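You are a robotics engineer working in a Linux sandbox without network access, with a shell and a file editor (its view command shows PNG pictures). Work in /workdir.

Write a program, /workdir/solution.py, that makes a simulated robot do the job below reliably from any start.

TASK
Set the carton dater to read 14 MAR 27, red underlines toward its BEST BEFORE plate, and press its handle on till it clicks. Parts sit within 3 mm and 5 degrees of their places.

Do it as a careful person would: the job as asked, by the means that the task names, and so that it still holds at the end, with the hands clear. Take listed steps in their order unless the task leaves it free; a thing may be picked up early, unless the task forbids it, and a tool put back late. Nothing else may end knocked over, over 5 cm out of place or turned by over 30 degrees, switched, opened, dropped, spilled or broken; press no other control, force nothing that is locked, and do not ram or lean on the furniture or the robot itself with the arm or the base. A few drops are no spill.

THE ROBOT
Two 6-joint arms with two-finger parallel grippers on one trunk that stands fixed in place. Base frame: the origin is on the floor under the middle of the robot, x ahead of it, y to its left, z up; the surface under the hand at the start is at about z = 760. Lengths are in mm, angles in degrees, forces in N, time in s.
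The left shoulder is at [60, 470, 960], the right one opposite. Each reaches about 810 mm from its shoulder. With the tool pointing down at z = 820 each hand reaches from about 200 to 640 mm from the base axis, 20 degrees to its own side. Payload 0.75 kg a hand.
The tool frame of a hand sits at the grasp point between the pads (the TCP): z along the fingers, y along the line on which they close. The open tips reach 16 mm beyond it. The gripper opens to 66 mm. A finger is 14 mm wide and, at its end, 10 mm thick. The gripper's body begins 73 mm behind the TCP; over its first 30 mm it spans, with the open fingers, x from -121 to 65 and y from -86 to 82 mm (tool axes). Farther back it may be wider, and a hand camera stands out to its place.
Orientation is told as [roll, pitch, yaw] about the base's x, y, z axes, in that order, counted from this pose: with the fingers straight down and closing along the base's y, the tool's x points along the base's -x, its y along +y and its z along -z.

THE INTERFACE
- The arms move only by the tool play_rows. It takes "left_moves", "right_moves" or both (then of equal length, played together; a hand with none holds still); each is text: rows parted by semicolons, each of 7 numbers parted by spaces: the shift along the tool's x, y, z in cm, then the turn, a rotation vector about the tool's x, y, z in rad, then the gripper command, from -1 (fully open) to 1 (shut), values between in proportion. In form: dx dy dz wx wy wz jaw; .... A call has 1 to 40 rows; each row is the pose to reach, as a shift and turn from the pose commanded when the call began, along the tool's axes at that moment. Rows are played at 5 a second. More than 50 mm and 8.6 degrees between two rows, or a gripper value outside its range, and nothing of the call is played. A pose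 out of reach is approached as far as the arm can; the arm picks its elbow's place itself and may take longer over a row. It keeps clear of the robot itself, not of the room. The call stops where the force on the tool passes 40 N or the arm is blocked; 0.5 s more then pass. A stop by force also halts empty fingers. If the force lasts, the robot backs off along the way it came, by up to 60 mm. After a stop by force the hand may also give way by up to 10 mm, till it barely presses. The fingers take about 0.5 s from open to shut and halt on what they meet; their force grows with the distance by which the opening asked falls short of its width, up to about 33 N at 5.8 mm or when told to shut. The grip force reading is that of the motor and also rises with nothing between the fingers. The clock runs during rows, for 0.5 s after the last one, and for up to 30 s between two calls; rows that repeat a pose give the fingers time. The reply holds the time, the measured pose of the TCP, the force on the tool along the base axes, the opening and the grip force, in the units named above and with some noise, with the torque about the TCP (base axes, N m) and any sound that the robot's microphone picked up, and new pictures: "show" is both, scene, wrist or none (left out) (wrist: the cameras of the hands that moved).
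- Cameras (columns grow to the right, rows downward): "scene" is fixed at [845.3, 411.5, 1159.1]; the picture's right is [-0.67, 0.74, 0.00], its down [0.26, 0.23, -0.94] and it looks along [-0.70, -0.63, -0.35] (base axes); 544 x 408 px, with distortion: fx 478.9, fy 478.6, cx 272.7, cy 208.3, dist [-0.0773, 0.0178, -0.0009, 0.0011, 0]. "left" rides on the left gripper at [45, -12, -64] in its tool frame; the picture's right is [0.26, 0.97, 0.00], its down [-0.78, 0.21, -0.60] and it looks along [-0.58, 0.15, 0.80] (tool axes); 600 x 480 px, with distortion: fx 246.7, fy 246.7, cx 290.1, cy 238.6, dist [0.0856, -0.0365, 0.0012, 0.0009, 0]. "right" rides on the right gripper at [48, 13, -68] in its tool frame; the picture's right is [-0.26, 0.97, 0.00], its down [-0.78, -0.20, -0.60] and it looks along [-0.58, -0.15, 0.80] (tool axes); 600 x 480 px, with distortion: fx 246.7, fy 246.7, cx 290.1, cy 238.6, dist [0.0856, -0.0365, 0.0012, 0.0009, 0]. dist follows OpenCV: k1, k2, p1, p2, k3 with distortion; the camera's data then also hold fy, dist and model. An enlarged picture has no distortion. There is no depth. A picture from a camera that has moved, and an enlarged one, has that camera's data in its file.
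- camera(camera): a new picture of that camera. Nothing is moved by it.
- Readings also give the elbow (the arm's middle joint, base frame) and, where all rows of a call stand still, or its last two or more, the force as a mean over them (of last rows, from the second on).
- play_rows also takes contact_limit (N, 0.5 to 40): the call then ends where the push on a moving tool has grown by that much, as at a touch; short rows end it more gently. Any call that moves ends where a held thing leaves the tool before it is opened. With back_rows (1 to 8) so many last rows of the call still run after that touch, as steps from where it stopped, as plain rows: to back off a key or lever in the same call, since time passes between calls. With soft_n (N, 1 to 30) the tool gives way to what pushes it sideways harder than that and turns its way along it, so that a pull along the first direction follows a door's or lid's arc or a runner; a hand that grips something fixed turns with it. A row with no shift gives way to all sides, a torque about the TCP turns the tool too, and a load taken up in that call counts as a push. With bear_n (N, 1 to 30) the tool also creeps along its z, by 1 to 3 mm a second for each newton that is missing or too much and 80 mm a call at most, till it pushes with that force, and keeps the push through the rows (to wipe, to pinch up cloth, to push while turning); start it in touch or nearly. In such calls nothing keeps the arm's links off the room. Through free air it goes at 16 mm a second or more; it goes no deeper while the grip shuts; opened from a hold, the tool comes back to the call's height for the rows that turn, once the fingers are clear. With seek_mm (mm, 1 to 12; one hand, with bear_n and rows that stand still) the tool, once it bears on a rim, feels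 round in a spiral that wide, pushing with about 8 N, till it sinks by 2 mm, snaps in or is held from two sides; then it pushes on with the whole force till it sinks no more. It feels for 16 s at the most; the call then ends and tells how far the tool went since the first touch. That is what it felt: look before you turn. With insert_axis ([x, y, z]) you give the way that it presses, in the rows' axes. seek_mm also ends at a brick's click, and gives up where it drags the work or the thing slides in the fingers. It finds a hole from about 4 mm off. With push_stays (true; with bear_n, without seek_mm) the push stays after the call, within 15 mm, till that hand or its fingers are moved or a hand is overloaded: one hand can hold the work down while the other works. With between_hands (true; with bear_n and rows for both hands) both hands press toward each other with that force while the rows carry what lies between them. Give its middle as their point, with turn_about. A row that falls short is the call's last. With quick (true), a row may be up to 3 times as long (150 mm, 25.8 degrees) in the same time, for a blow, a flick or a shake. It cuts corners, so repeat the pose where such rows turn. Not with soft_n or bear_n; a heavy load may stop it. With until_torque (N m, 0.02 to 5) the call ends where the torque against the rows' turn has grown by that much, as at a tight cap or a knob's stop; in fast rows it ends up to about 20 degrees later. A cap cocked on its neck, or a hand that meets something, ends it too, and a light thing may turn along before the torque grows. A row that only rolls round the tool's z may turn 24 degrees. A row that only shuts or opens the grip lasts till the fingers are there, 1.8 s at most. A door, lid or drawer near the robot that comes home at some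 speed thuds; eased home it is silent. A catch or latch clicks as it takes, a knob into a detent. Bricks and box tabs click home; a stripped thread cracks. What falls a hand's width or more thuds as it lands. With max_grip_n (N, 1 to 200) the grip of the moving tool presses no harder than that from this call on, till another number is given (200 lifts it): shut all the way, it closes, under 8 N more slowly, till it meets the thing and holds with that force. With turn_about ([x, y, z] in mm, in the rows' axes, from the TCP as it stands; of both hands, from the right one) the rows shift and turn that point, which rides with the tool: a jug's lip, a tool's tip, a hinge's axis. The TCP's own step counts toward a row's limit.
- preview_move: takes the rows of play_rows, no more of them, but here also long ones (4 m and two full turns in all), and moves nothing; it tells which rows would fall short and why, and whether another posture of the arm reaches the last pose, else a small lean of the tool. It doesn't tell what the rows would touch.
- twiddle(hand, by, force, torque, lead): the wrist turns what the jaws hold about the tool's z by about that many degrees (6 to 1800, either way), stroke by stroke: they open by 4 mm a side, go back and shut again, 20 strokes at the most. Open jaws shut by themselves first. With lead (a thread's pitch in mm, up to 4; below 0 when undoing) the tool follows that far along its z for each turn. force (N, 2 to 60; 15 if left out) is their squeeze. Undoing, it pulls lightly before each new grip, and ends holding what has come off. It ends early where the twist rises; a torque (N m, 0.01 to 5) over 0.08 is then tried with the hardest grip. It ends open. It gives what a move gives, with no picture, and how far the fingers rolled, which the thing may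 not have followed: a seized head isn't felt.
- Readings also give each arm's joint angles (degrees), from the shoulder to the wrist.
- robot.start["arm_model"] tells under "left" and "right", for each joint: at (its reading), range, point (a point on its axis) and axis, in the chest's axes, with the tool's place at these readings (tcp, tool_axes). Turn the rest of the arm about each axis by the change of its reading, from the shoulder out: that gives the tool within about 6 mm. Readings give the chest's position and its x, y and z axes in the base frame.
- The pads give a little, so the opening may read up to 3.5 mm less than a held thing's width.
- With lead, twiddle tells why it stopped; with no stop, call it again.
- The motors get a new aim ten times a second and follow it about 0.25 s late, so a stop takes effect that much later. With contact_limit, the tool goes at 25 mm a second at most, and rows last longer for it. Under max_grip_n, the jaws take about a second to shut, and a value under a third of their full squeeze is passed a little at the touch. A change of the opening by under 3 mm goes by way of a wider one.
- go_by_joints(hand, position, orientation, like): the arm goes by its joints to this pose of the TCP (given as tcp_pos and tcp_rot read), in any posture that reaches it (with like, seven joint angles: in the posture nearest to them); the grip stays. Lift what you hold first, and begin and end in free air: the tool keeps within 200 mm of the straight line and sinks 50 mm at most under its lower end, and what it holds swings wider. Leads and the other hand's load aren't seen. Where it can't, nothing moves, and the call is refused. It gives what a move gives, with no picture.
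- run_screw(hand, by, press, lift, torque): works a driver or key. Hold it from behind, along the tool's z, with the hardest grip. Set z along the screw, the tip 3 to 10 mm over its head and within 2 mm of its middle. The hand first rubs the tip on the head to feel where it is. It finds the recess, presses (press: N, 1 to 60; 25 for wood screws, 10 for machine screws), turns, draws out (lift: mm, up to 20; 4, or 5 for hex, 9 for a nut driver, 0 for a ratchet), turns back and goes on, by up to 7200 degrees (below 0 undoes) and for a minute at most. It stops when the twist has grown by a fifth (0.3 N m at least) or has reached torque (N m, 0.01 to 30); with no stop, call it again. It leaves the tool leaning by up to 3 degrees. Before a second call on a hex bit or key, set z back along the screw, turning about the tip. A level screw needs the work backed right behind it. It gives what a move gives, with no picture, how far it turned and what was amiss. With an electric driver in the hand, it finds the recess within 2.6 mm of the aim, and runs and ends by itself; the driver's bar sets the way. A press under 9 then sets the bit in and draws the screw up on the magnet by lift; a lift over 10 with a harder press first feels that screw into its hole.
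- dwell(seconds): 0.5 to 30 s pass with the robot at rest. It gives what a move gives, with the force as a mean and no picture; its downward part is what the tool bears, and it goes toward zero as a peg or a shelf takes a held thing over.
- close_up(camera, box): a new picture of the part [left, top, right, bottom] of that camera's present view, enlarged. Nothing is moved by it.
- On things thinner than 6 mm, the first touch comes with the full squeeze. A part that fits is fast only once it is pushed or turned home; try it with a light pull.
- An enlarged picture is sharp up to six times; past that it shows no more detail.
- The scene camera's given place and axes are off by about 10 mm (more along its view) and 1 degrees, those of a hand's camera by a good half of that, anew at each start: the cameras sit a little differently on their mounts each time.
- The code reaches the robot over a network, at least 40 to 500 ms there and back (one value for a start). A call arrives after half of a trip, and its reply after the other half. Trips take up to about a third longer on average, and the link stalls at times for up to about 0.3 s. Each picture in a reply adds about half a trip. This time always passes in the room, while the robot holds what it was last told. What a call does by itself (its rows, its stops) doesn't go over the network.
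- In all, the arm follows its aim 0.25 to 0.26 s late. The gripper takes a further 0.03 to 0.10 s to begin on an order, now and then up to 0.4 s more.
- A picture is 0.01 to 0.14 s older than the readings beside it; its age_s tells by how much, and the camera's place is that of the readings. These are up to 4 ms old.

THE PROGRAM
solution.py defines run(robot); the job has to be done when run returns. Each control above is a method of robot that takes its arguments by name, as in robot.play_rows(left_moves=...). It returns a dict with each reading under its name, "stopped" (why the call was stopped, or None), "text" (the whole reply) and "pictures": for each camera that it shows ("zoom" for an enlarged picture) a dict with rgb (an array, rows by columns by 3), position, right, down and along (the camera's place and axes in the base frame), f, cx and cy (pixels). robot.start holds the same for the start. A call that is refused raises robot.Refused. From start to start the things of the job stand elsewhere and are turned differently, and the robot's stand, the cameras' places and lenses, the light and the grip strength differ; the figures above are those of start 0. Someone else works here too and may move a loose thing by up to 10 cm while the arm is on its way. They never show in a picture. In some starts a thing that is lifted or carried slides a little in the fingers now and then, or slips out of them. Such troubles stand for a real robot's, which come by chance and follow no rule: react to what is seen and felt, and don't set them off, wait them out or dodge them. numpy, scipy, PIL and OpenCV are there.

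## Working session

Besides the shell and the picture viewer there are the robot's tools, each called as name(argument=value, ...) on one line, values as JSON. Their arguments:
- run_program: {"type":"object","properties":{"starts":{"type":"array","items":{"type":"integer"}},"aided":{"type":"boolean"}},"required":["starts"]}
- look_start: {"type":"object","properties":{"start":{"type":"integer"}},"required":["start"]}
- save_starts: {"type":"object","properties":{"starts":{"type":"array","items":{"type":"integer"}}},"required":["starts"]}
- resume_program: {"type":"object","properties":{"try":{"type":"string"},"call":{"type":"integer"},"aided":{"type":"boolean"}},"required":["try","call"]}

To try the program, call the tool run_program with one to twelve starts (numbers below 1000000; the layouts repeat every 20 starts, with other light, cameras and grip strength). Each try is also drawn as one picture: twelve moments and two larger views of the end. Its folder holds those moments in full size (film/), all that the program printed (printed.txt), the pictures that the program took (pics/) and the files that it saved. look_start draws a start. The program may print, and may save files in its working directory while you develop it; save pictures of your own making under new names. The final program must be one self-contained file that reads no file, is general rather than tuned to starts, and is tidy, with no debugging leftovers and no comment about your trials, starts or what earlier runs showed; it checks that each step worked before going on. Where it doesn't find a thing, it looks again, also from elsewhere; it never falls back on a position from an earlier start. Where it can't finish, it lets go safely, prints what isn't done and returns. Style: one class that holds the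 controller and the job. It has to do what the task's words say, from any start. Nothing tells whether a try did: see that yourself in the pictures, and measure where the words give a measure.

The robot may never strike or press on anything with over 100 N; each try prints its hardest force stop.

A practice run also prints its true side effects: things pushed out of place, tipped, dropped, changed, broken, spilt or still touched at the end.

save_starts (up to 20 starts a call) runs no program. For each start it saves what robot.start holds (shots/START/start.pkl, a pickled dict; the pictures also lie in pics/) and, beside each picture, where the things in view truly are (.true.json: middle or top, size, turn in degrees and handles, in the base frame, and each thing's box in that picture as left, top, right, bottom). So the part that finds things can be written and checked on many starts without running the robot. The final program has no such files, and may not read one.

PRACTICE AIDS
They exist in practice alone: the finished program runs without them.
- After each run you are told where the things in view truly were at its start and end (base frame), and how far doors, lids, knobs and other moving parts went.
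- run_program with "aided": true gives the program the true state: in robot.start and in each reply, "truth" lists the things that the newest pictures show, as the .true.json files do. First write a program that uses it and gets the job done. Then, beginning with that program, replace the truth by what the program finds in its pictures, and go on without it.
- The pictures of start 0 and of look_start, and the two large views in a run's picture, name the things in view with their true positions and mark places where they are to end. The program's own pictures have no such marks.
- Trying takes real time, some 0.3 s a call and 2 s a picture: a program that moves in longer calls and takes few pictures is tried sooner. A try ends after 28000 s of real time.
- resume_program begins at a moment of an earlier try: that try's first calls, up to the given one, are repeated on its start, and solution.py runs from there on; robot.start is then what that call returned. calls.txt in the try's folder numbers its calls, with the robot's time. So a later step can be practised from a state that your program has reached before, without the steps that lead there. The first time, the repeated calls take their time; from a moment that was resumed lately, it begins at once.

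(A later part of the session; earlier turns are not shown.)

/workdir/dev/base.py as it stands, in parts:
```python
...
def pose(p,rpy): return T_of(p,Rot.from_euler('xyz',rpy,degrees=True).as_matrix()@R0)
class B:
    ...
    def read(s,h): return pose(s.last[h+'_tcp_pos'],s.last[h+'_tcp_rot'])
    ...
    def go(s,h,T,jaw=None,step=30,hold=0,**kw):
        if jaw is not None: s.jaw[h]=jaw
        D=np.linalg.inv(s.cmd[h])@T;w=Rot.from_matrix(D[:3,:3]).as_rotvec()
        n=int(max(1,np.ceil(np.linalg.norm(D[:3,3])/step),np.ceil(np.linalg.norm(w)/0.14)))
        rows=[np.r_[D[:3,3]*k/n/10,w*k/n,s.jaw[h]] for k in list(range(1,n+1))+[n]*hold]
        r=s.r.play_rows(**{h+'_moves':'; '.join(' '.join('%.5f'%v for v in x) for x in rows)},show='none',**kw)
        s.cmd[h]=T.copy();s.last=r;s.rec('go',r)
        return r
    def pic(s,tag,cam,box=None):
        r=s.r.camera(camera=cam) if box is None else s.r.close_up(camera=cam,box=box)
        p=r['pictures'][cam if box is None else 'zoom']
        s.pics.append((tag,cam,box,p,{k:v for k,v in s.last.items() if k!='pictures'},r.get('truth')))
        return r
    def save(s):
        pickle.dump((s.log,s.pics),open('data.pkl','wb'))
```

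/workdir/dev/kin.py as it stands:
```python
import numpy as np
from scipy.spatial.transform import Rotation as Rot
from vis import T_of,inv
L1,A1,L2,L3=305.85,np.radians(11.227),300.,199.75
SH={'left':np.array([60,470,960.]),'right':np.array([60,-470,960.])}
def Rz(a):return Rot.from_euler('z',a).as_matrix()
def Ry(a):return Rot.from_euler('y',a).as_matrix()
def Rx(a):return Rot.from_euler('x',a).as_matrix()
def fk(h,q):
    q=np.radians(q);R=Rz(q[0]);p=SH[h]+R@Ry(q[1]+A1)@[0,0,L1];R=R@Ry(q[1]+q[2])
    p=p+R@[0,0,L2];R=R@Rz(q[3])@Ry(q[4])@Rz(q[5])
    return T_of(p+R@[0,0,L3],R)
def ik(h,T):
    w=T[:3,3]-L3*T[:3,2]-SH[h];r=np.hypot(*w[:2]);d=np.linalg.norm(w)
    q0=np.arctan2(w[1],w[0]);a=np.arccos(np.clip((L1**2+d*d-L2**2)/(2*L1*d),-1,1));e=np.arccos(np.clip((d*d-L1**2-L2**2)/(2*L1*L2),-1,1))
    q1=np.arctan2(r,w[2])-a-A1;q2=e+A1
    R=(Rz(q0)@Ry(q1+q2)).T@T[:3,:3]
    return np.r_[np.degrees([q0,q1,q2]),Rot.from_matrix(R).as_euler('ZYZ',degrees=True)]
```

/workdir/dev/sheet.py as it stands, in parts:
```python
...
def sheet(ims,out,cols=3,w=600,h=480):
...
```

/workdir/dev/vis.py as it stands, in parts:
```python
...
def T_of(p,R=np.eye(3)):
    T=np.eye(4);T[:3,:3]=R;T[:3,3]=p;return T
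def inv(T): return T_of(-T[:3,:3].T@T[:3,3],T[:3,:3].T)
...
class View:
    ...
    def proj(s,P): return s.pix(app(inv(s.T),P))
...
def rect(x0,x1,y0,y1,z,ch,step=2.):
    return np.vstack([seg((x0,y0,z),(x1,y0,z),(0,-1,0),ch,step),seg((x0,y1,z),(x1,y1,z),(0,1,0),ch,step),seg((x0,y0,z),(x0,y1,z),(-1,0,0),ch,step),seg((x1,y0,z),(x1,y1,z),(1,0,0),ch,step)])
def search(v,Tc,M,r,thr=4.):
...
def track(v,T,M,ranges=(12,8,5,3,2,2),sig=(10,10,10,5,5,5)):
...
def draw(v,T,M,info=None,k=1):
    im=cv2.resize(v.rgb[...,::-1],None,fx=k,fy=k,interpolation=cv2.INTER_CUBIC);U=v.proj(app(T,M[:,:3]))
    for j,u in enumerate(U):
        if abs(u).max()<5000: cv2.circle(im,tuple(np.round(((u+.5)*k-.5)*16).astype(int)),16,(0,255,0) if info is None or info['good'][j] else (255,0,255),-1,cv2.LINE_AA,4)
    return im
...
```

View /workdir/dev/a.png

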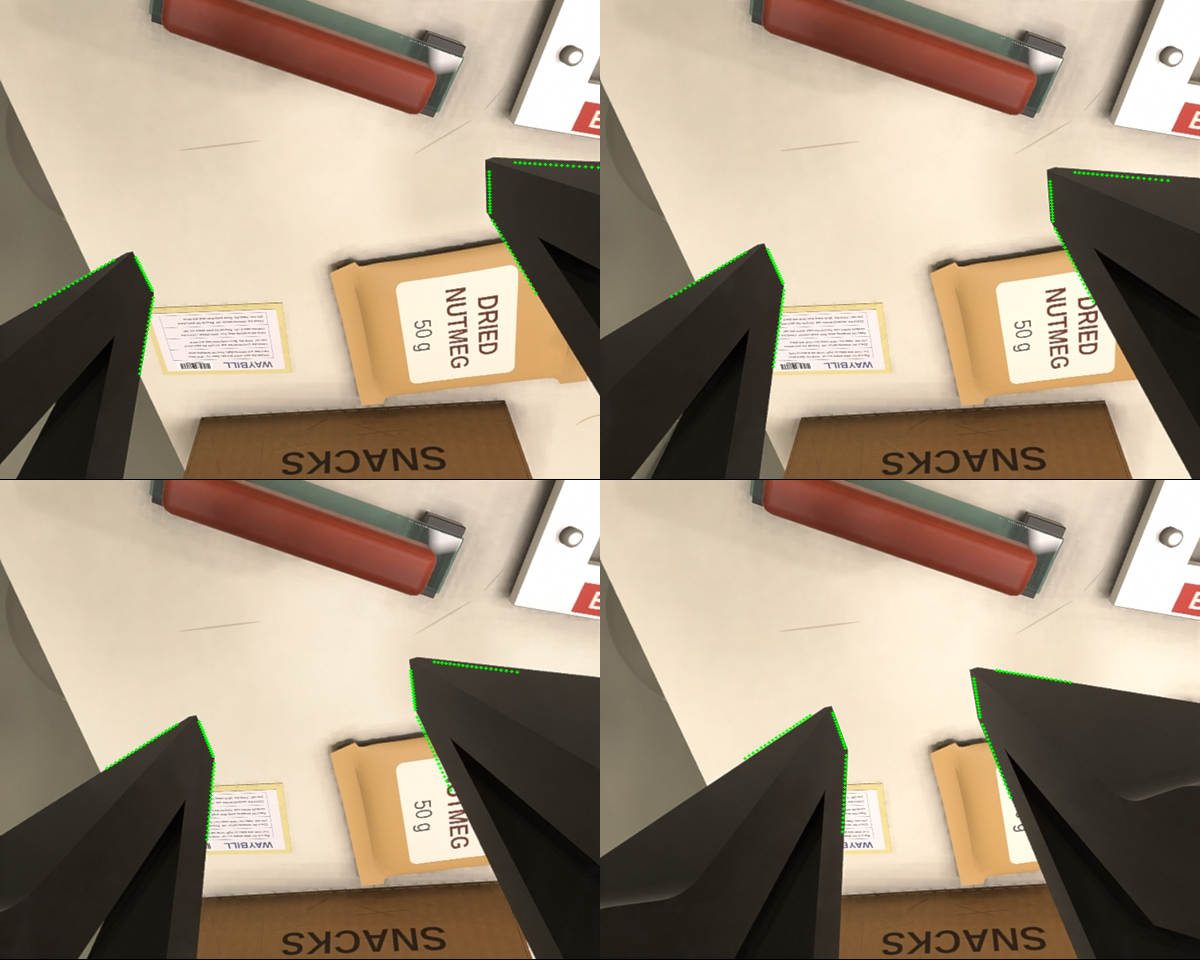

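```bash
cd /workdir/dev; cat > t8.py <<'E'
import pickle,glob;from vis import *;from base import pose;from sheet import sheet
from scipy.optimize import least_squares
np.set_printoptions(precision=2,suppress=True,linewidth=200)
log,pics=pickle.load(open('../runs/004_start0/data.pkl','rb'))
V=[];W=[];G=[]
for p in pics[:4]:
    v=View(p[3]);v.T=inv(pose(p[4]['right_tcp_pos'],p[4]['right_tcp_rot']))@v.T;V.append(v);W.append(p[4]['right_grip_width']);G.append(0)
for i in range(20):
    if i==5: continue
    s=pickle.load(open(f'../shots/{i}/start.pkl','rb'))
    for h in('right','left'):
        v=View(s['pictures'][h]);v.T=inv(pose(s[h+'_tcp_pos'],s[h+'_tcp_rot']))@v.T;V.append(v);W.append(66);G.append(0 if len(G)==4 else G[-1]+1)
def line(a,b,out,n):
    a,b=np.array(a,float),np.array(b,float);t=np.linspace(.1,.9,n);return np.c_[a+t[:,None]*(b-a),np.tile(np.r_[(b-a)/np.linalg.norm(b-a),out,LUM],(n,1))]
def model(x,w):
    a,t,k1,k2,k3,k4,dw=x;M=[]
    for s in(1,-1):
        y=s*(w+dw)/2
        M+=[line((-a,y,16),(a,y,16),(0,-s,1),10),line((-a,y,16),(-a-k1*20,y+s*k4*20,-4),(0,-s,0),14),line((a,y+s*t,16),(a+k2*20,y+s*(t+k3*20),-4),(1,0,1),14)]
    return np.vstack(M)
x=np.array([4.73,1.5,.2,.2,.55,0,0])
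def coarse(v,M):
    g=cv2.GaussianBlur(np.sqrt(v.im.mean(2)),(0,0),1.2);gx,gy=cv2.Sobel(g,cv2.CV_32F,1,0),cv2.Sobel(g,cv2.CV_32F,0,1)
    u,n,*_=search(v,inv(v.T),M,2);a=np.arange(-12,12.1,.5);D=np.stack(np.meshgrid(a,a,a[::3]),-1).reshape(-1,3)
    U=v.proj(M[None,:,:3]+D[:,None]).astype(np.float32)
    sc=np.clip(cv2.remap(gx,U[...,0],U[...,1],1)[:32000]*n[:,0]+cv2.remap(gy,U[...,0],U[...,1],1)*n[:,1],-5,10).mean(1);return D[sc.argmax()]
X=np.zeros((max(G)+1,6))
def co(v,M):
    g=cv2.GaussianBlur(np.sqrt(v.im.mean(2)),(0,0),1.5);gx,gy=cv2.Sobel(g,cv2.CV_32F,1,0),cv2.Sobel(g,cv2.CV_32F,0,1)
    u,n,*_=search(v,inv(v.T),M,2);a=np.arange(-12,12.1,.8);D=np.stack(np.meshgrid(a,a,a),-1).reshape(-1,3)
    U=v.proj(M[None,:,:3]+D[:,None]).astype(np.float32)
    sc=np.clip(cv2.remap(gx,U[...,0],U[...,1],1)*n[:,0]+cv2.remap(gy,U[...,0],U[...,1],1)*n[:,1],-5,10).mean(1);return D[sc.argmax()]
for v,w,g in list(zip(V,W,G))[4:]: X[g,:3]=co(v,model(x,w))
def TT(p): return T_of([0,0,16])@T_of(p[:3],Rot.from_rotvec(p[3:],degrees=True).as_matrix())@T_of([0,0,-16])
for r in(6,4,2,2):
    S=[search(v,inv(v.T)@TT(X[g]),model(x,w),r,10) for v,w,g in zip(V,W,G)]
    def res(z):
        o=[];Y=z[7:].reshape(-1,6)
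        for v,w,g,(u,n,d,ok,ins) in zip(V,W,G,S):
            m=model(z[:7],w);o.append((((v.proj(app(TT(Y[g]),m[:,:3]))-u)*n).sum(1)-d)*ok)
        return np.r_[np.concatenate(o),(Y/[5,5,5,.6,.6,.6]).ravel()*.3]
    from scipy.sparse import lil_matrix
    sp=lil_matrix((len(V)*76+X.size,7+X.size));sp[:len(V)*76,:7]=1
    for k,g in enumerate(G): sp[k*76:k*76+76,7+6*g:13+6*g]=1
    for k in range(X.size): sp[len(V)*76+k,7+k]=1
    s=least_squares(res,np.r_[x,X.ravel()],loss='soft_l1',f_scale=.4,jac_sparsity=sp,max_nfev=25,x_scale='jac');x=s.x[:7];X=s.x[7:].reshape(-1,6);print(x,np.median(abs(s.fun)))
print(X[::2].mean(0),X[1::2].mean(0),X.std(0));print(X[:8]);print(np.median(abs(s.fun[:len(V)*76].reshape(-1,76)),1))
sheet([draw(v,TT(X[g]),model(x,w),None,1) for v,w,g in list(zip(V,W,G))[:4]],'a.png',2)
E
time python3 t8.py
```

```text
[ 4.99  1.34  0.29  0.22  0.37  0.06 -0.31] 0.07632823873552408
[ 4.98  1.45  0.32  0.22  0.39  0.08 -0.26] 0.07299603346659364
[ 4.98  1.46  0.32  0.22  0.4   0.08 -0.26] 0.07024978546679464
[ 4.98  1.46  0.32  0.22  0.4   0.08 -0.26] 0.07026515851245896
[ 4.62 -1.04 -1.84  0.14  0.05  0.16] [ 3.36 -0.14  0.06 -0.08  0.07  0.17] [5.18 3.81 5.91 0.45 0.31 0.35]
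[[ 4.72  5.5   0.1   0.86 -0.2  -0.43]
 [-9.88  3.37 12.95 -0.17 -0.28 -0.12]
 [ 2.86 -1.22  0.07  0.    0.29  0.  ]
 [ 4.85 -6.03 -0.13  0.52  0.2   0.7 ]
 [-1.05  2.05 11.17 -0.67  0.33  0.02]
 [ 7.72 -1.38 -1.03 -0.22  0.03 -0.2 ]
 [ 7.21 -4.22 -2.4   0.27  0.05  0.49]
 [-2.65  4.52  1.7  -0.38 -0.5   0.67]]
[0.11 0.21 0.74 0.4  0.66 0.06 0.05 0.05 0.27 0.05 0.06 0.05 0.06 0.05 0.06 0.06 0.05 0.05 0.07 0.07 0.08 0.05 0.1  0.06 0.05 0.04 0.06 0.07 0.08 0.05 0.05 0.07 0.07 0.05 0.07 0.05 0.06 0.05 0.07
 0.06 0.06 0.07]
real	0m21.692s
user	0m18.422s
sys	0m4.372s
```

```bash
cd /workdir/dev; cat >> t8.py <<'E'
m=np.median(abs(s.fun[:len(V)*76].reshape(-1,76)),1)[4:];ok=m<.09
print(np.c_[X[:,:3],m][ok].T);print(X[ok].mean(0),np.median(X[ok],axis=0),X[ok].std(0))
C=np.array([v.T[:3,3] for v in V[4:]]);print(C[::2].mean(0),C[::2].std(0),C[1::2].mean(0),C[1::2].std(0));Ct=C-X[:,:3];print(Ct[::2][ok[::2]].mean(0),Ct[::2][ok[::2]].std(0),Ct[1::2][ok[1::2]].mean(0),Ct[1::2][ok[1::2]].std(0))
sheet([draw(v,TT(X[g]),model(x,w),None,1) for v,w,g in [list(zip(V,W,G))[k] for k in(0,2,4,5,8,9)]],'a.png',3)
E
python3 t8.py | tail -12
```

```text
 0.06 0.06 0.07]
[[ -9.88   2.86   4.85   7.72   7.21  -2.65   3.29  15.58  -3.6   -0.89   4.93   1.06   9.44   2.65   3.37  -0.54  15.8   -1.96   4.85   3.57   6.57   9.85   7.5    0.17   2.11   5.79   5.63   7.95
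    1.76   6.35  -6.05   9.54   1.57   9.31   6.24]
 [  3.37  -1.22  -6.03  -1.38  -4.22   4.52  -2.75  -0.24  -4.28  -0.63  -2.03   1.61  -7.39   3.48  -4.21   4.83  -1.08  -6.81  -3.55   3.69   0.    -5.41  -4.23   5.3   -1.12   0.92   1.41   0.86
    1.29  -9.24  -0.32   6.16  -1.48   2.86  -3.04]
 [ 12.95   0.07  -0.13  -1.03  -2.4    1.7   -1.25  -2.43   6.21   5.1   -9.43   0.09   1.64  -3.97  -3.34   3.73  -3.     2.57  -1.94  -1.43 -12.07  -6.06  -4.6   -6.38   1.07  -3.08  -5.98   1.01
   -5.43   1.66  12.72 -15.08   1.65  -0.74   2.72]
 [  0.06   0.05   0.05   0.05   0.06   0.05   0.06   0.05   0.06   0.06   0.05   0.05   0.07   0.07   0.08   0.05   0.06   0.05   0.04   0.06   0.07   0.08   0.05   0.05   0.07   0.07   0.05   0.07
    0.05   0.06   0.05   0.07   0.06   0.06   0.07]]
[ 4.06 -0.87 -1.    0.02  0.06  0.18] [ 4.85 -1.08 -1.03 -0.02  0.08  0.17] [5.32 3.79 5.59 0.43 0.32 0.35]
[ 47.6   12.61 -68.19] [0.33 0.37 0.18] [ 47.37 -12.64 -67.4 ] [0.89 0.46 0.89]
[ 42.7   14.31 -65.94] [4.05 4.56 4.96] [ 44.01 -12.5  -67.46] [5.49 2.96 5.35]
```

View /workdir/dev/a.png

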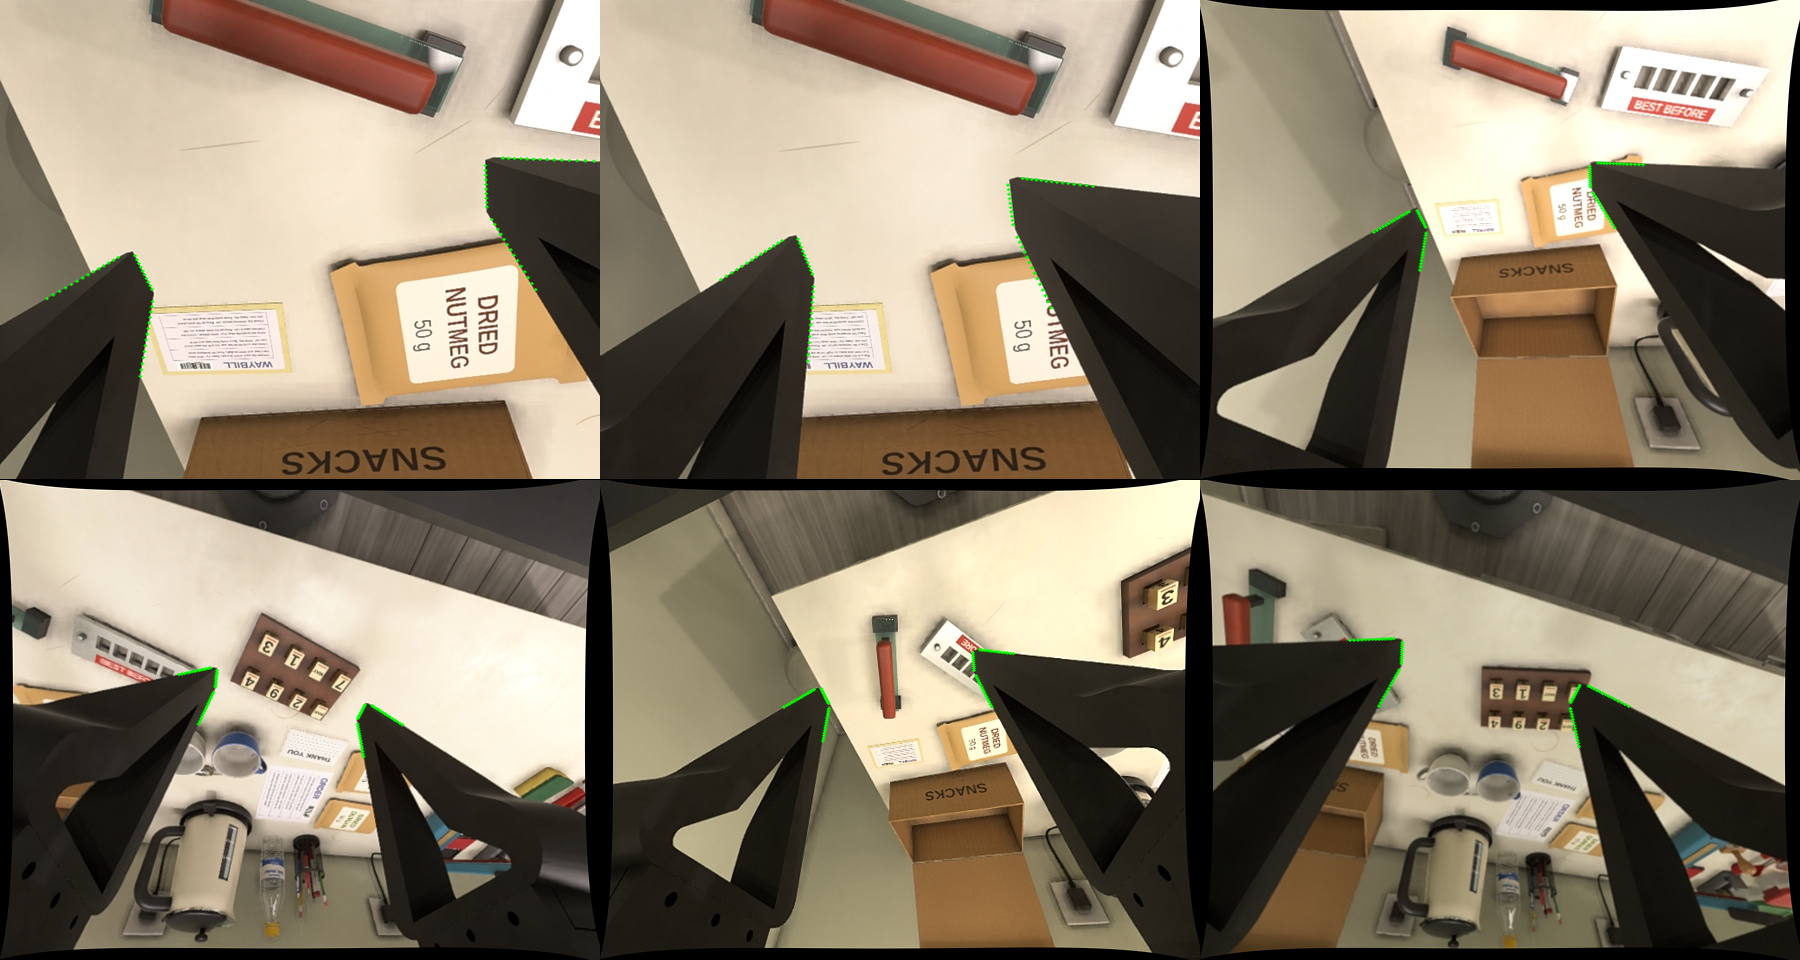

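```bash
cd /workdir; (cat dev/base.py; sed -n '4,$p' dev/kin.py) > solution.py; cat >> solution.py <<'E'
def run(robot):
    b=B(robot);T={t['name']:t for t in robot.start['truth']}
    def sync(h,P,rpy):
        r=robot.go_by_joints(hand=h,position=list(map(float,P)),orientation=list(map(float,rpy)));b.last=r;b.cmd[h]=pose(P,rpy)
    def zoom(tag,h,P,half):
        s=1 if h=='right' else -1
        C=b.read(h)@T_of([44,13*s,-67],np.array([[-.26*s,.966,0],[-.773,-.207*s,-.6],[-.58,-.155*s,.8]]).T)
        p=np.linalg.inv(C)@np.r_[P,1];u=p[:2]/p[2]*246.7+[290,238.6];r=max(50,half*246.7/p[2])
        u=np.clip(u,[r,r*.8],[600-r,480-r*.8])
        b.pic(tag,h,[int(u[0]-r),int(u[1]-r*.8),int(u[0]+r),int(u[1]+r*.8)])
    sync('right',[330,-420,1000],[0,0,0])
    c=T['type case'];yaw=c['yaw']
    sync('left',c['centre'][:2]+[930],[0,0,yaw]);b.pic('case','left');zoom('case','left',c['centre'],120)
    for n,t in T.items():
        if 'block' in n:
            b.go('left',pose(t['centre'][:2]+[840],[0,0,yaw]),hold=1);zoom(n,'left',t['centre'][:2]+[792],38)
    t=T['digit seven block']
    for dy in(90,180):
        b.go('left',pose(t['centre'][:2]+[850],[0,0,yaw+dy]),hold=1);zoom('side','left',t['centre'][:2]+[785],38)
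    a=np.radians(yaw)
    b.go('left',pose(t['centre'][:2]+[860],[0,0,yaw]))
    b.go('left',pose(t['centre'][:2]+[860],[0,0,yaw])@T_of([50,0,0],Ry(-.5)),hold=1);zoom('side','left',t['centre'][:2]+[785],38)
    b.go('left',pose([330,300,1000],[0,0,0]))
    t=T['dater handle'];y=t['yaw']
    for dy,off,z in((0,0,900),(0,40,880),(0,0,850),(45,60,900),(90,40,900),(90,110,880),(-90,60,900)):
        b.go('right',pose(t['centre'][:2]+[z],[0,0,y+dy])@T_of([off,0,0],np.eye(3)),hold=1);zoom('handle','right',t['centre'][:2]+[795],105)
    b.go('right',pose([380,-150,950],[0,0,90]))
    b.go('left',pose([380,50,900],[0,0,0]),hold=1);zoom('finger','right',[380,50,910],70)
    b.go('left',pose([380,50,900],[0,0,90]),hold=1,jaw=.2);zoom('finger','right',[380,50,910],70)
    b.save()
E
```

```text
(no output)
```

run_program(starts=[4], aided=true)

```text
start 4: the program ran to its end; ended at 59 s after 47 calls; force stops 0; side effects: none; picture: runs/007_start4/film.png
truly, at the start (base frame, mm): dater frame middle [348.0, -55.0, 774.0], turned -110.0 degrees; digit seven block middle [333.0, 201.0, 781.0], turned -71.0 degrees; digit one block middle [360.0, 121.0, 781.0], turned -71.0 degrees; march block middle [392.0, 221.0, 781.0], turned -71.0 degrees; digit two block middle [405.0, 181.0, 781.0], turned -71.0 degrees; digit four block middle [433.0, 102.0, 781.0], turned -71.0 degrees; dater handle middle [404.0, -321.0, 794.0], turned 30.0 degrees; may block middle [347.0, 161.0, 781.0], turned -71.0 degrees; digit three block middle [374.0, 82.0, 781.0], turned -71.0 degrees; digit nine block middle [419.0, 141.0, 781.0], turned -71.0 degrees; type case middle [383.0, 151.0, 767.0], turned -71.0 degrees; teacup middle [570.0, 150.0, 791.0], turned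 60.0 degrees; sealed nutmeg pouch middle [575.0, -135.0, 767.0]; teacup middle [580.0, 30.0, 791.0], turned -70.0 degrees; waybill sticker middle [575.0, -320.0, 761.0], turned -94.0 degrees; label backing card middle [575.0, -320.0, 760.0], turned -94.0 degrees
truly, at the end (base frame, mm): dater frame middle [348.0, -55.0, 774.0], turned -110.0 degrees; digit seven block middle [333.0, 201.0, 781.0], turned -71.0 degrees; digit one block middle [360.0, 121.0, 781.0], turned -71.0 degrees; march block middle [392.0, 221.0, 781.0], turned -71.0 degrees; digit two block middle [405.0, 181.0, 781.0], turned -71.0 degrees; digit four block middle [433.0, 102.0, 781.0], turned -71.0 degrees; dater handle middle [404.0, -321.0, 794.0], turned 30.0 degrees; digit three block middle [374.0, 82.0, 781.0], turned -71.0 degrees; digit nine block middle [419.0, 141.0, 781.0], turned -71.0 degrees; may block middle [347.0, 161.0, 781.0], turned -71.0 degrees; type case middle [383.0, 151.0, 767.0], turned -71.0 degrees; teacup middle [580.0, 30.0, 791.0], turned -70.0 degrees; teacup middle [570.0, 150.0, 791.0], turned 60.0 degrees; sealed nutmeg pouch middle [575.0, -135.0, 767.0]; teaspoon middle [660.0, 120.0, 767.0], turned -85.0 degrees; waybill sticker middle [575.0, -320.0, 761.0], turned -94.0 degrees
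```

```bash
cd /workdir/dev; python3 - <<'E'
import pickle;from sheet import sheet
log,pics=pickle.load(open('../runs/007_start4/data.pkl','rb'))
print([(k,p[0]) for k,p in enumerate(pics)])
sheet([p[3]['rgb'][...,::-1] for p in pics[1:13]],'a.png',4,450,360)
sheet([p[3]['rgb'][...,::-1] for p in pics[13:]],'b.png',3)
E
```

```text
[(0, 'case'), (1, 'case'), (2, 'digit seven block'), (3, 'digit one block'), (4, 'march block'), (5, 'digit two block'), (6, 'digit four block'), (7, 'may block'), (8, 'digit three block'), (9, 'digit nine block'), (10, 'side'), (11, 'side'), (12, 'side'), (13, 'handle'), (14, 'handle'), (15, 'handle'), (16, 'handle'), (17, 'handle'), (18, 'handle'), (19, 'handle'), (20, 'finger'), (21, 'finger')]
```

View /workdir/dev/a.png

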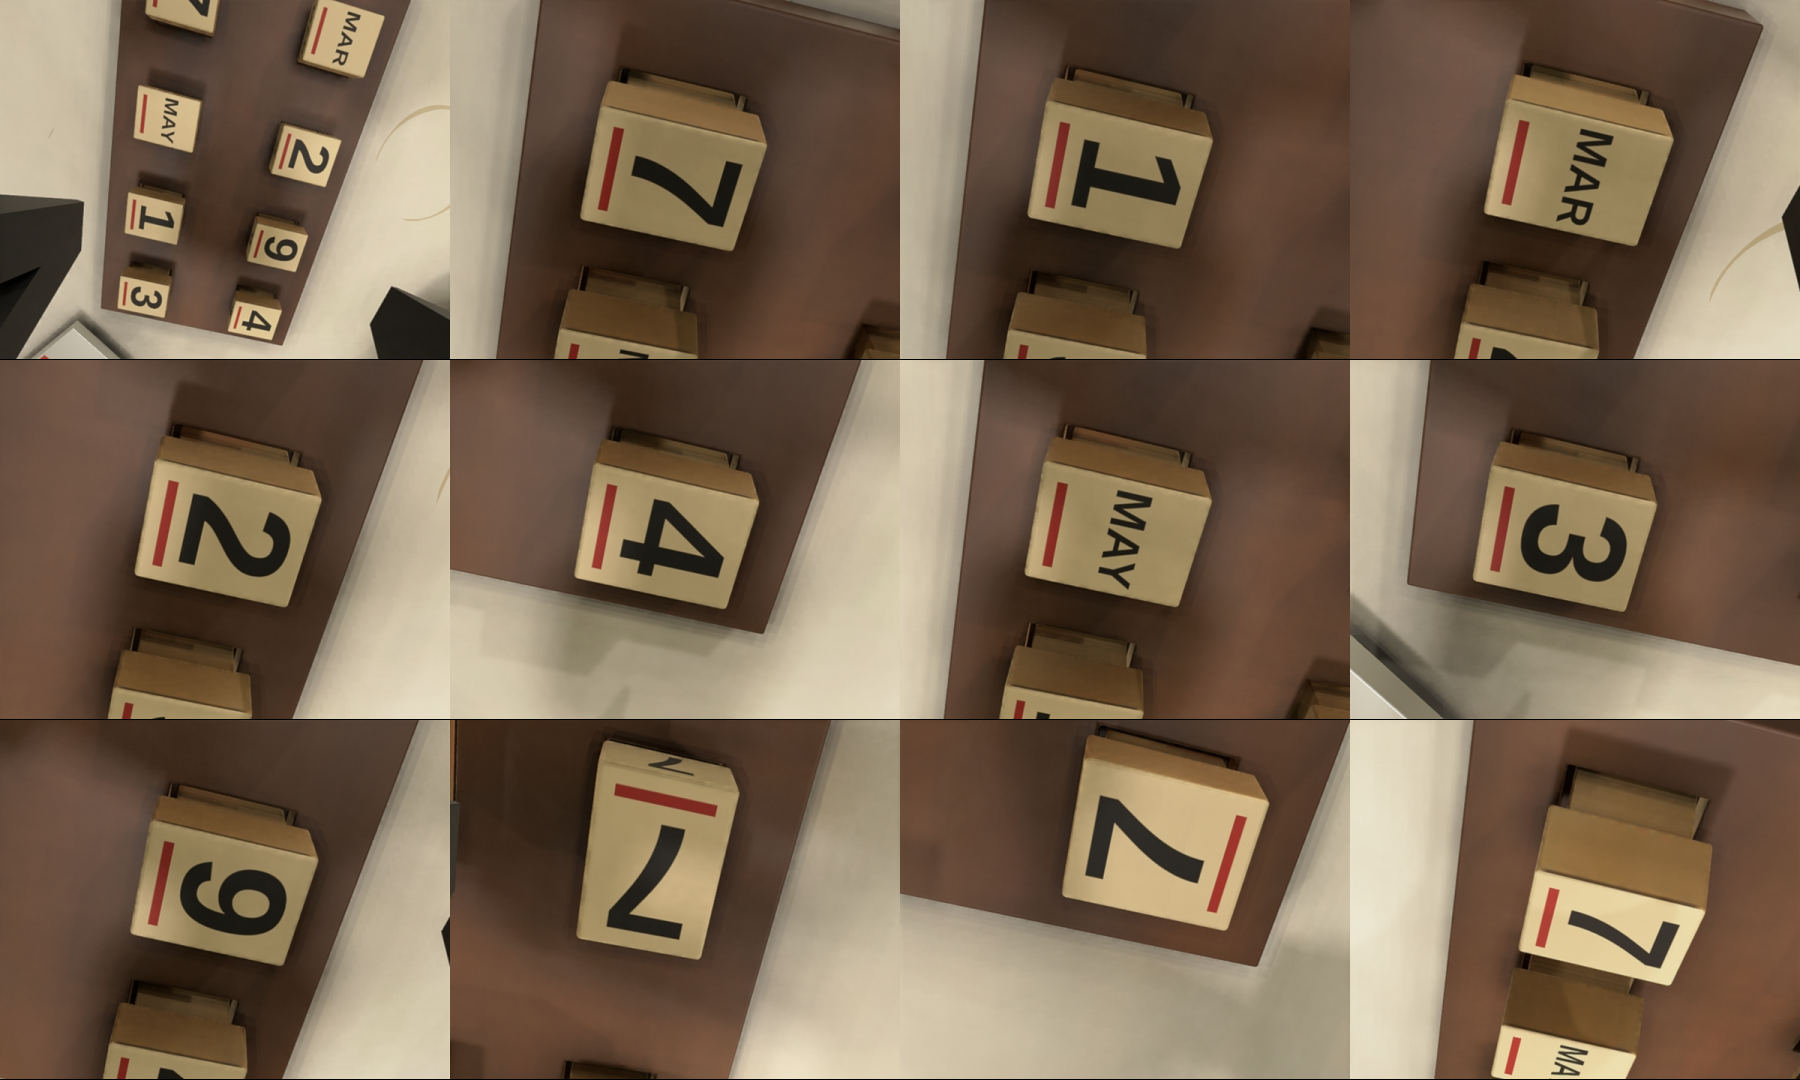

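View /workdir/dev/b.png

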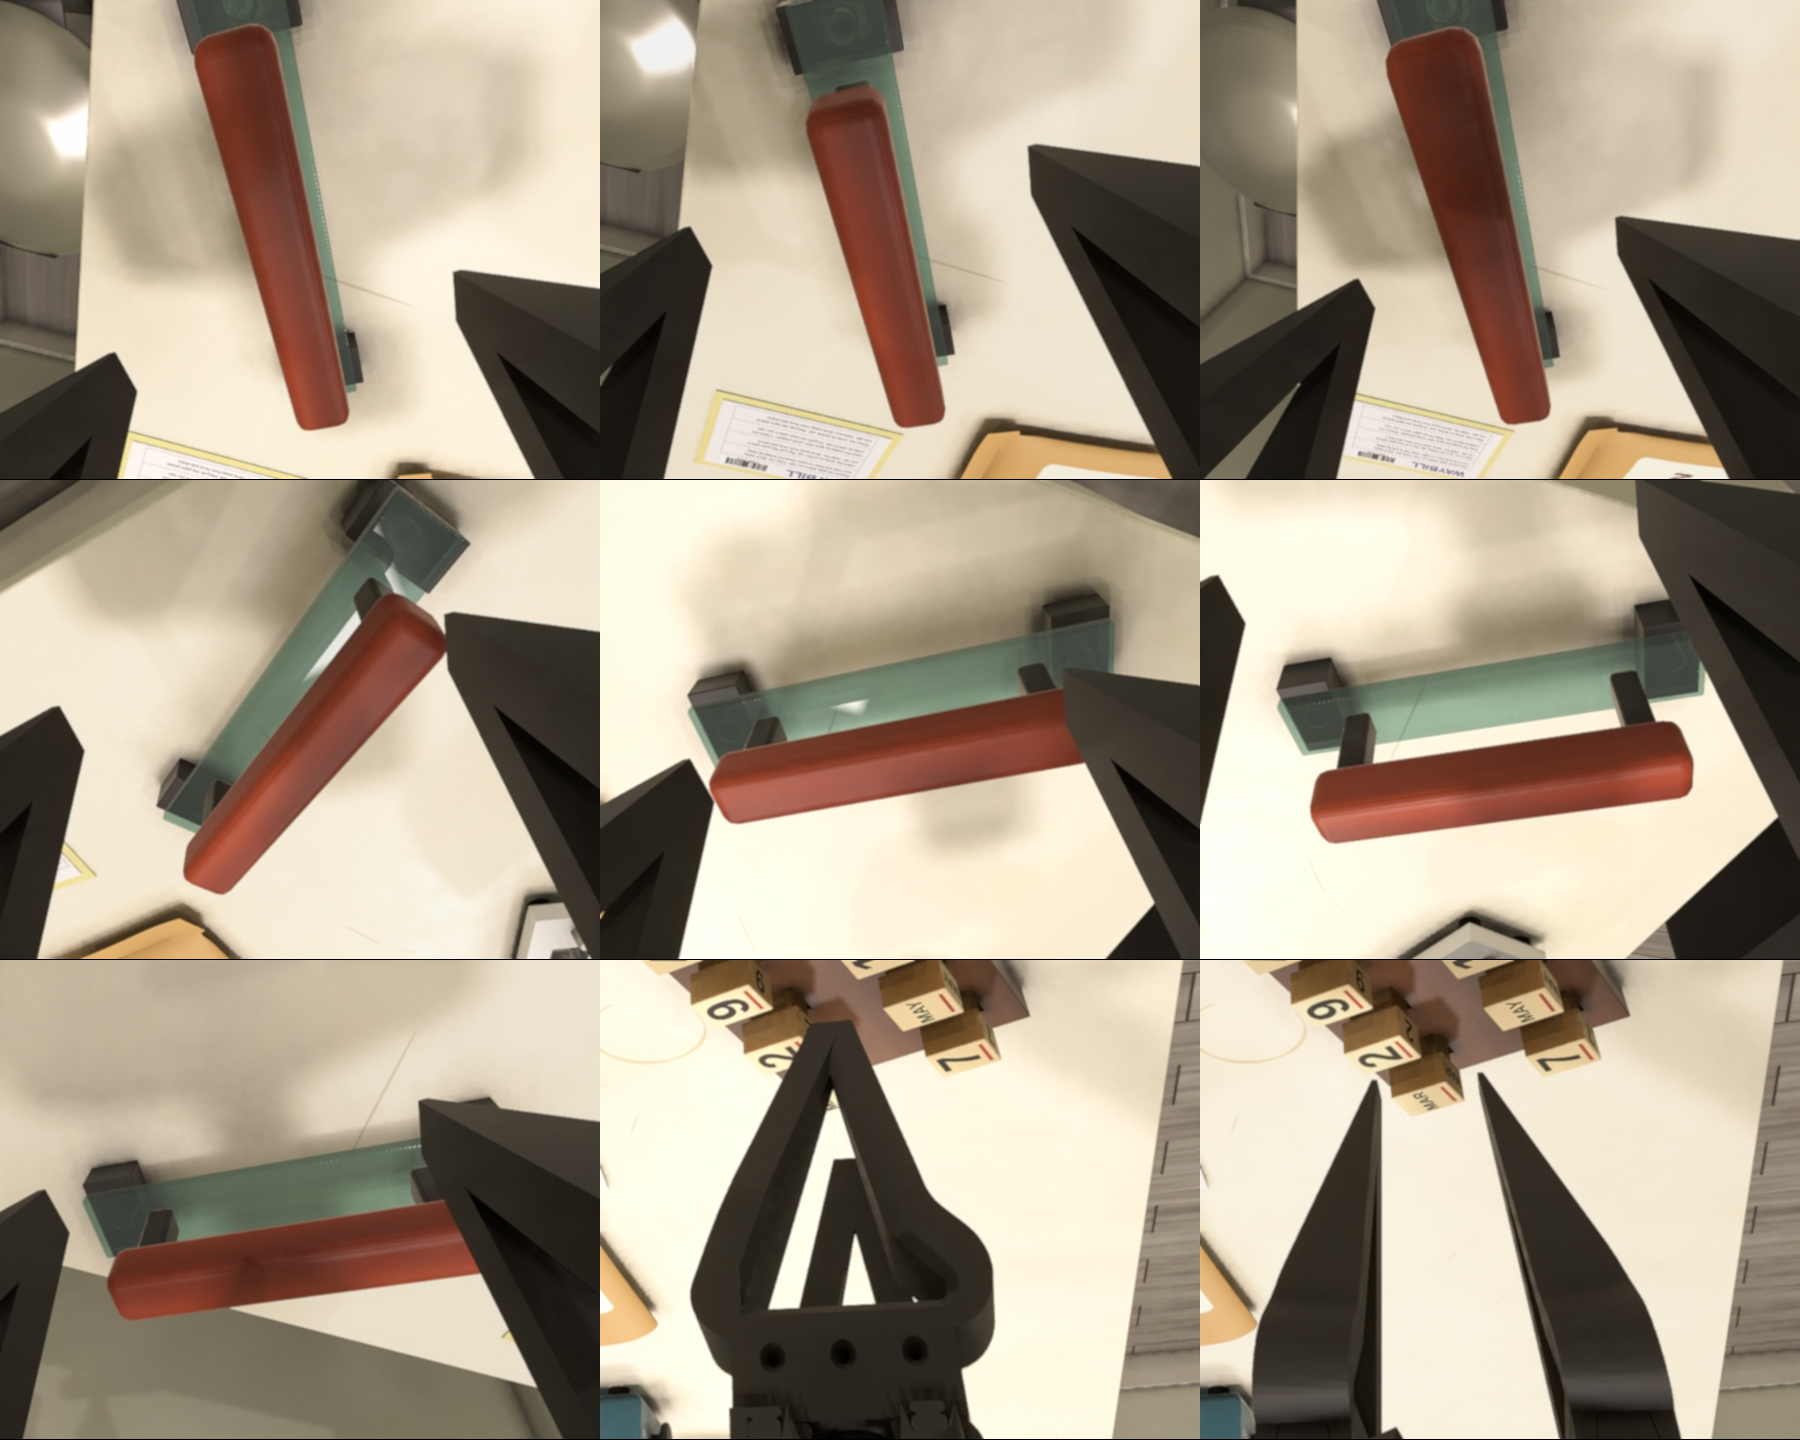

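```bash
cd /workdir/dev; cat > t9.py <<'E'
import pickle;from vis import *;from sheet import sheet
np.set_printoptions(precision=2,suppress=True,linewidth=200)
log,pics=pickle.load(open('../runs/007_start4/data.pkl','rb'))
NL=tuple(-np.array(LUM))
TOP=rect(-9.8,9.8,-12.8,12.8,-.15,NL,1)
L=[];out={}
for p in pics[2:10]:
    v=View(p[3]);r,g,b=v.im.transpose(2,0,1)
    m=((g>120)&(r>b*1.25)&(r<g*1.25)).astype(np.uint8);m=cv2.morphologyEx(m,cv2.MORPH_OPEN,np.ones((5,5)))
    cs=[c for c in cv2.findContours(m,0,1)[0] if cv2.pointPolygonTest(cv2.convexHull(c),(300,220),False)>0];c=cv2.convexHull(cs[0])
    q=cv2.approxPolyDP(c,15,True)[:,0].astype(float);q=q[np.argsort(np.arctan2(*(q-q.mean(0)).T[::-1]))]
    O=np.array([[-10,-13,0],[-10,13,0],[10,13,0],[10,-13,0.]])
    ok,rv,tv=cv2.solvePnP(O,q,v.K,None,flags=cv2.SOLVEPNP_IPPE);T=v.T@T_of(tv.ravel(),cv2.Rodrigues(rv)[0])
    T,i=track(v,T,TOP,(5,3,2,2),sig=(10,10,10,10,10,10));print(p[0],vec(T),i['good'].mean(),i['rms'])
    X,Y=np.meshgrid((np.arange(440)-219.5)/20,-(np.arange(560)-279.5)/20);U=v.proj(app(T,np.stack([X,Y,0*X],-1))).astype(np.float32)
    im=cv2.remap(v.rgb,U[...,0],U[...,1],cv2.INTER_CUBIC);L.append(im[...,::-1]);out[p[0]]=(T,im)
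    gg=im[...,1].astype(float)[430:530,50:390];ys,xs=np.nonzero(gg<(np.percentile(gg,10)+np.percentile(gg,80))/2);w=cv2.minAreaRect(np.c_[xs,ys].astype(np.float32))
    print('  bar',(xs.mean()+50-219.5)/20,-(ys.mean()+430-279.5)/20,xs.std()*12**.5/20,ys.std()*12**.5/20)
sheet(L,'a.png',4,440,560);pickle.dump(out,open('tops.pkl','wb'))
E
python3 t9.py; fc-list | grep -i -E "liberation|arial" | head -3
```

```text
digit seven block [328.87 206.2  797.87   0.57  -1.81 -68.9 ] 0.9431818181818182 0.10108645010551605
  bar 0.04889693685723699 -9.950682848612185 14.270447809658753 1.5768609047886053
digit one block [354.91 126.82 799.25   1.57   0.9  -69.1 ] 0.9886363636363636 0.25855043175539505
  bar -0.018962623097583276 -9.490638988361685 14.42039489323022 1.5580430495316828
march block [388.03 227.17 797.75   0.93  -1.91 -68.85] 1.0 0.11140223818464105
  bar 0.005676699989014366 -9.93646325387235 14.415130651252031 1.5849913897358403
digit two block [400.9  187.46 799.51   1.67   1.09 -69.21] 0.9659090909090909 0.27070035217055727
  bar 0.06470337538356574 -9.484540856915558 14.323228513282988 1.5340044043382233
digit four block [427.71 107.77 799.28   1.85   0.48 -69.01] 1.0 0.2521030222382966
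  bar -0.04076636656663339 -9.517369678781815 14.416819908933878 1.5633616358558835
may block [341.5  166.8  799.64   1.48   0.63 -69.17] 0.9772727272727273 0.2643240793504485
  bar -0.04131273052419857 -9.487881412764054 14.386087391554321 1.5595362247824034
digit three block [368.36  86.85 799.13   1.42   0.84 -69.16] 1.0 0.274945979423542
  bar -0.0635132109270046 -9.492403716972683 14.356960818492137 1.557046487651084
digit nine block [414.01 147.81 799.39   2.34  -0.16 -68.72] 0.9886363636363636 0.2894077613387178
  bar -0.13769438623580044 -9.513491231940003 14.388246732675128 1.59929601256774bash: fc-list: command not found
```

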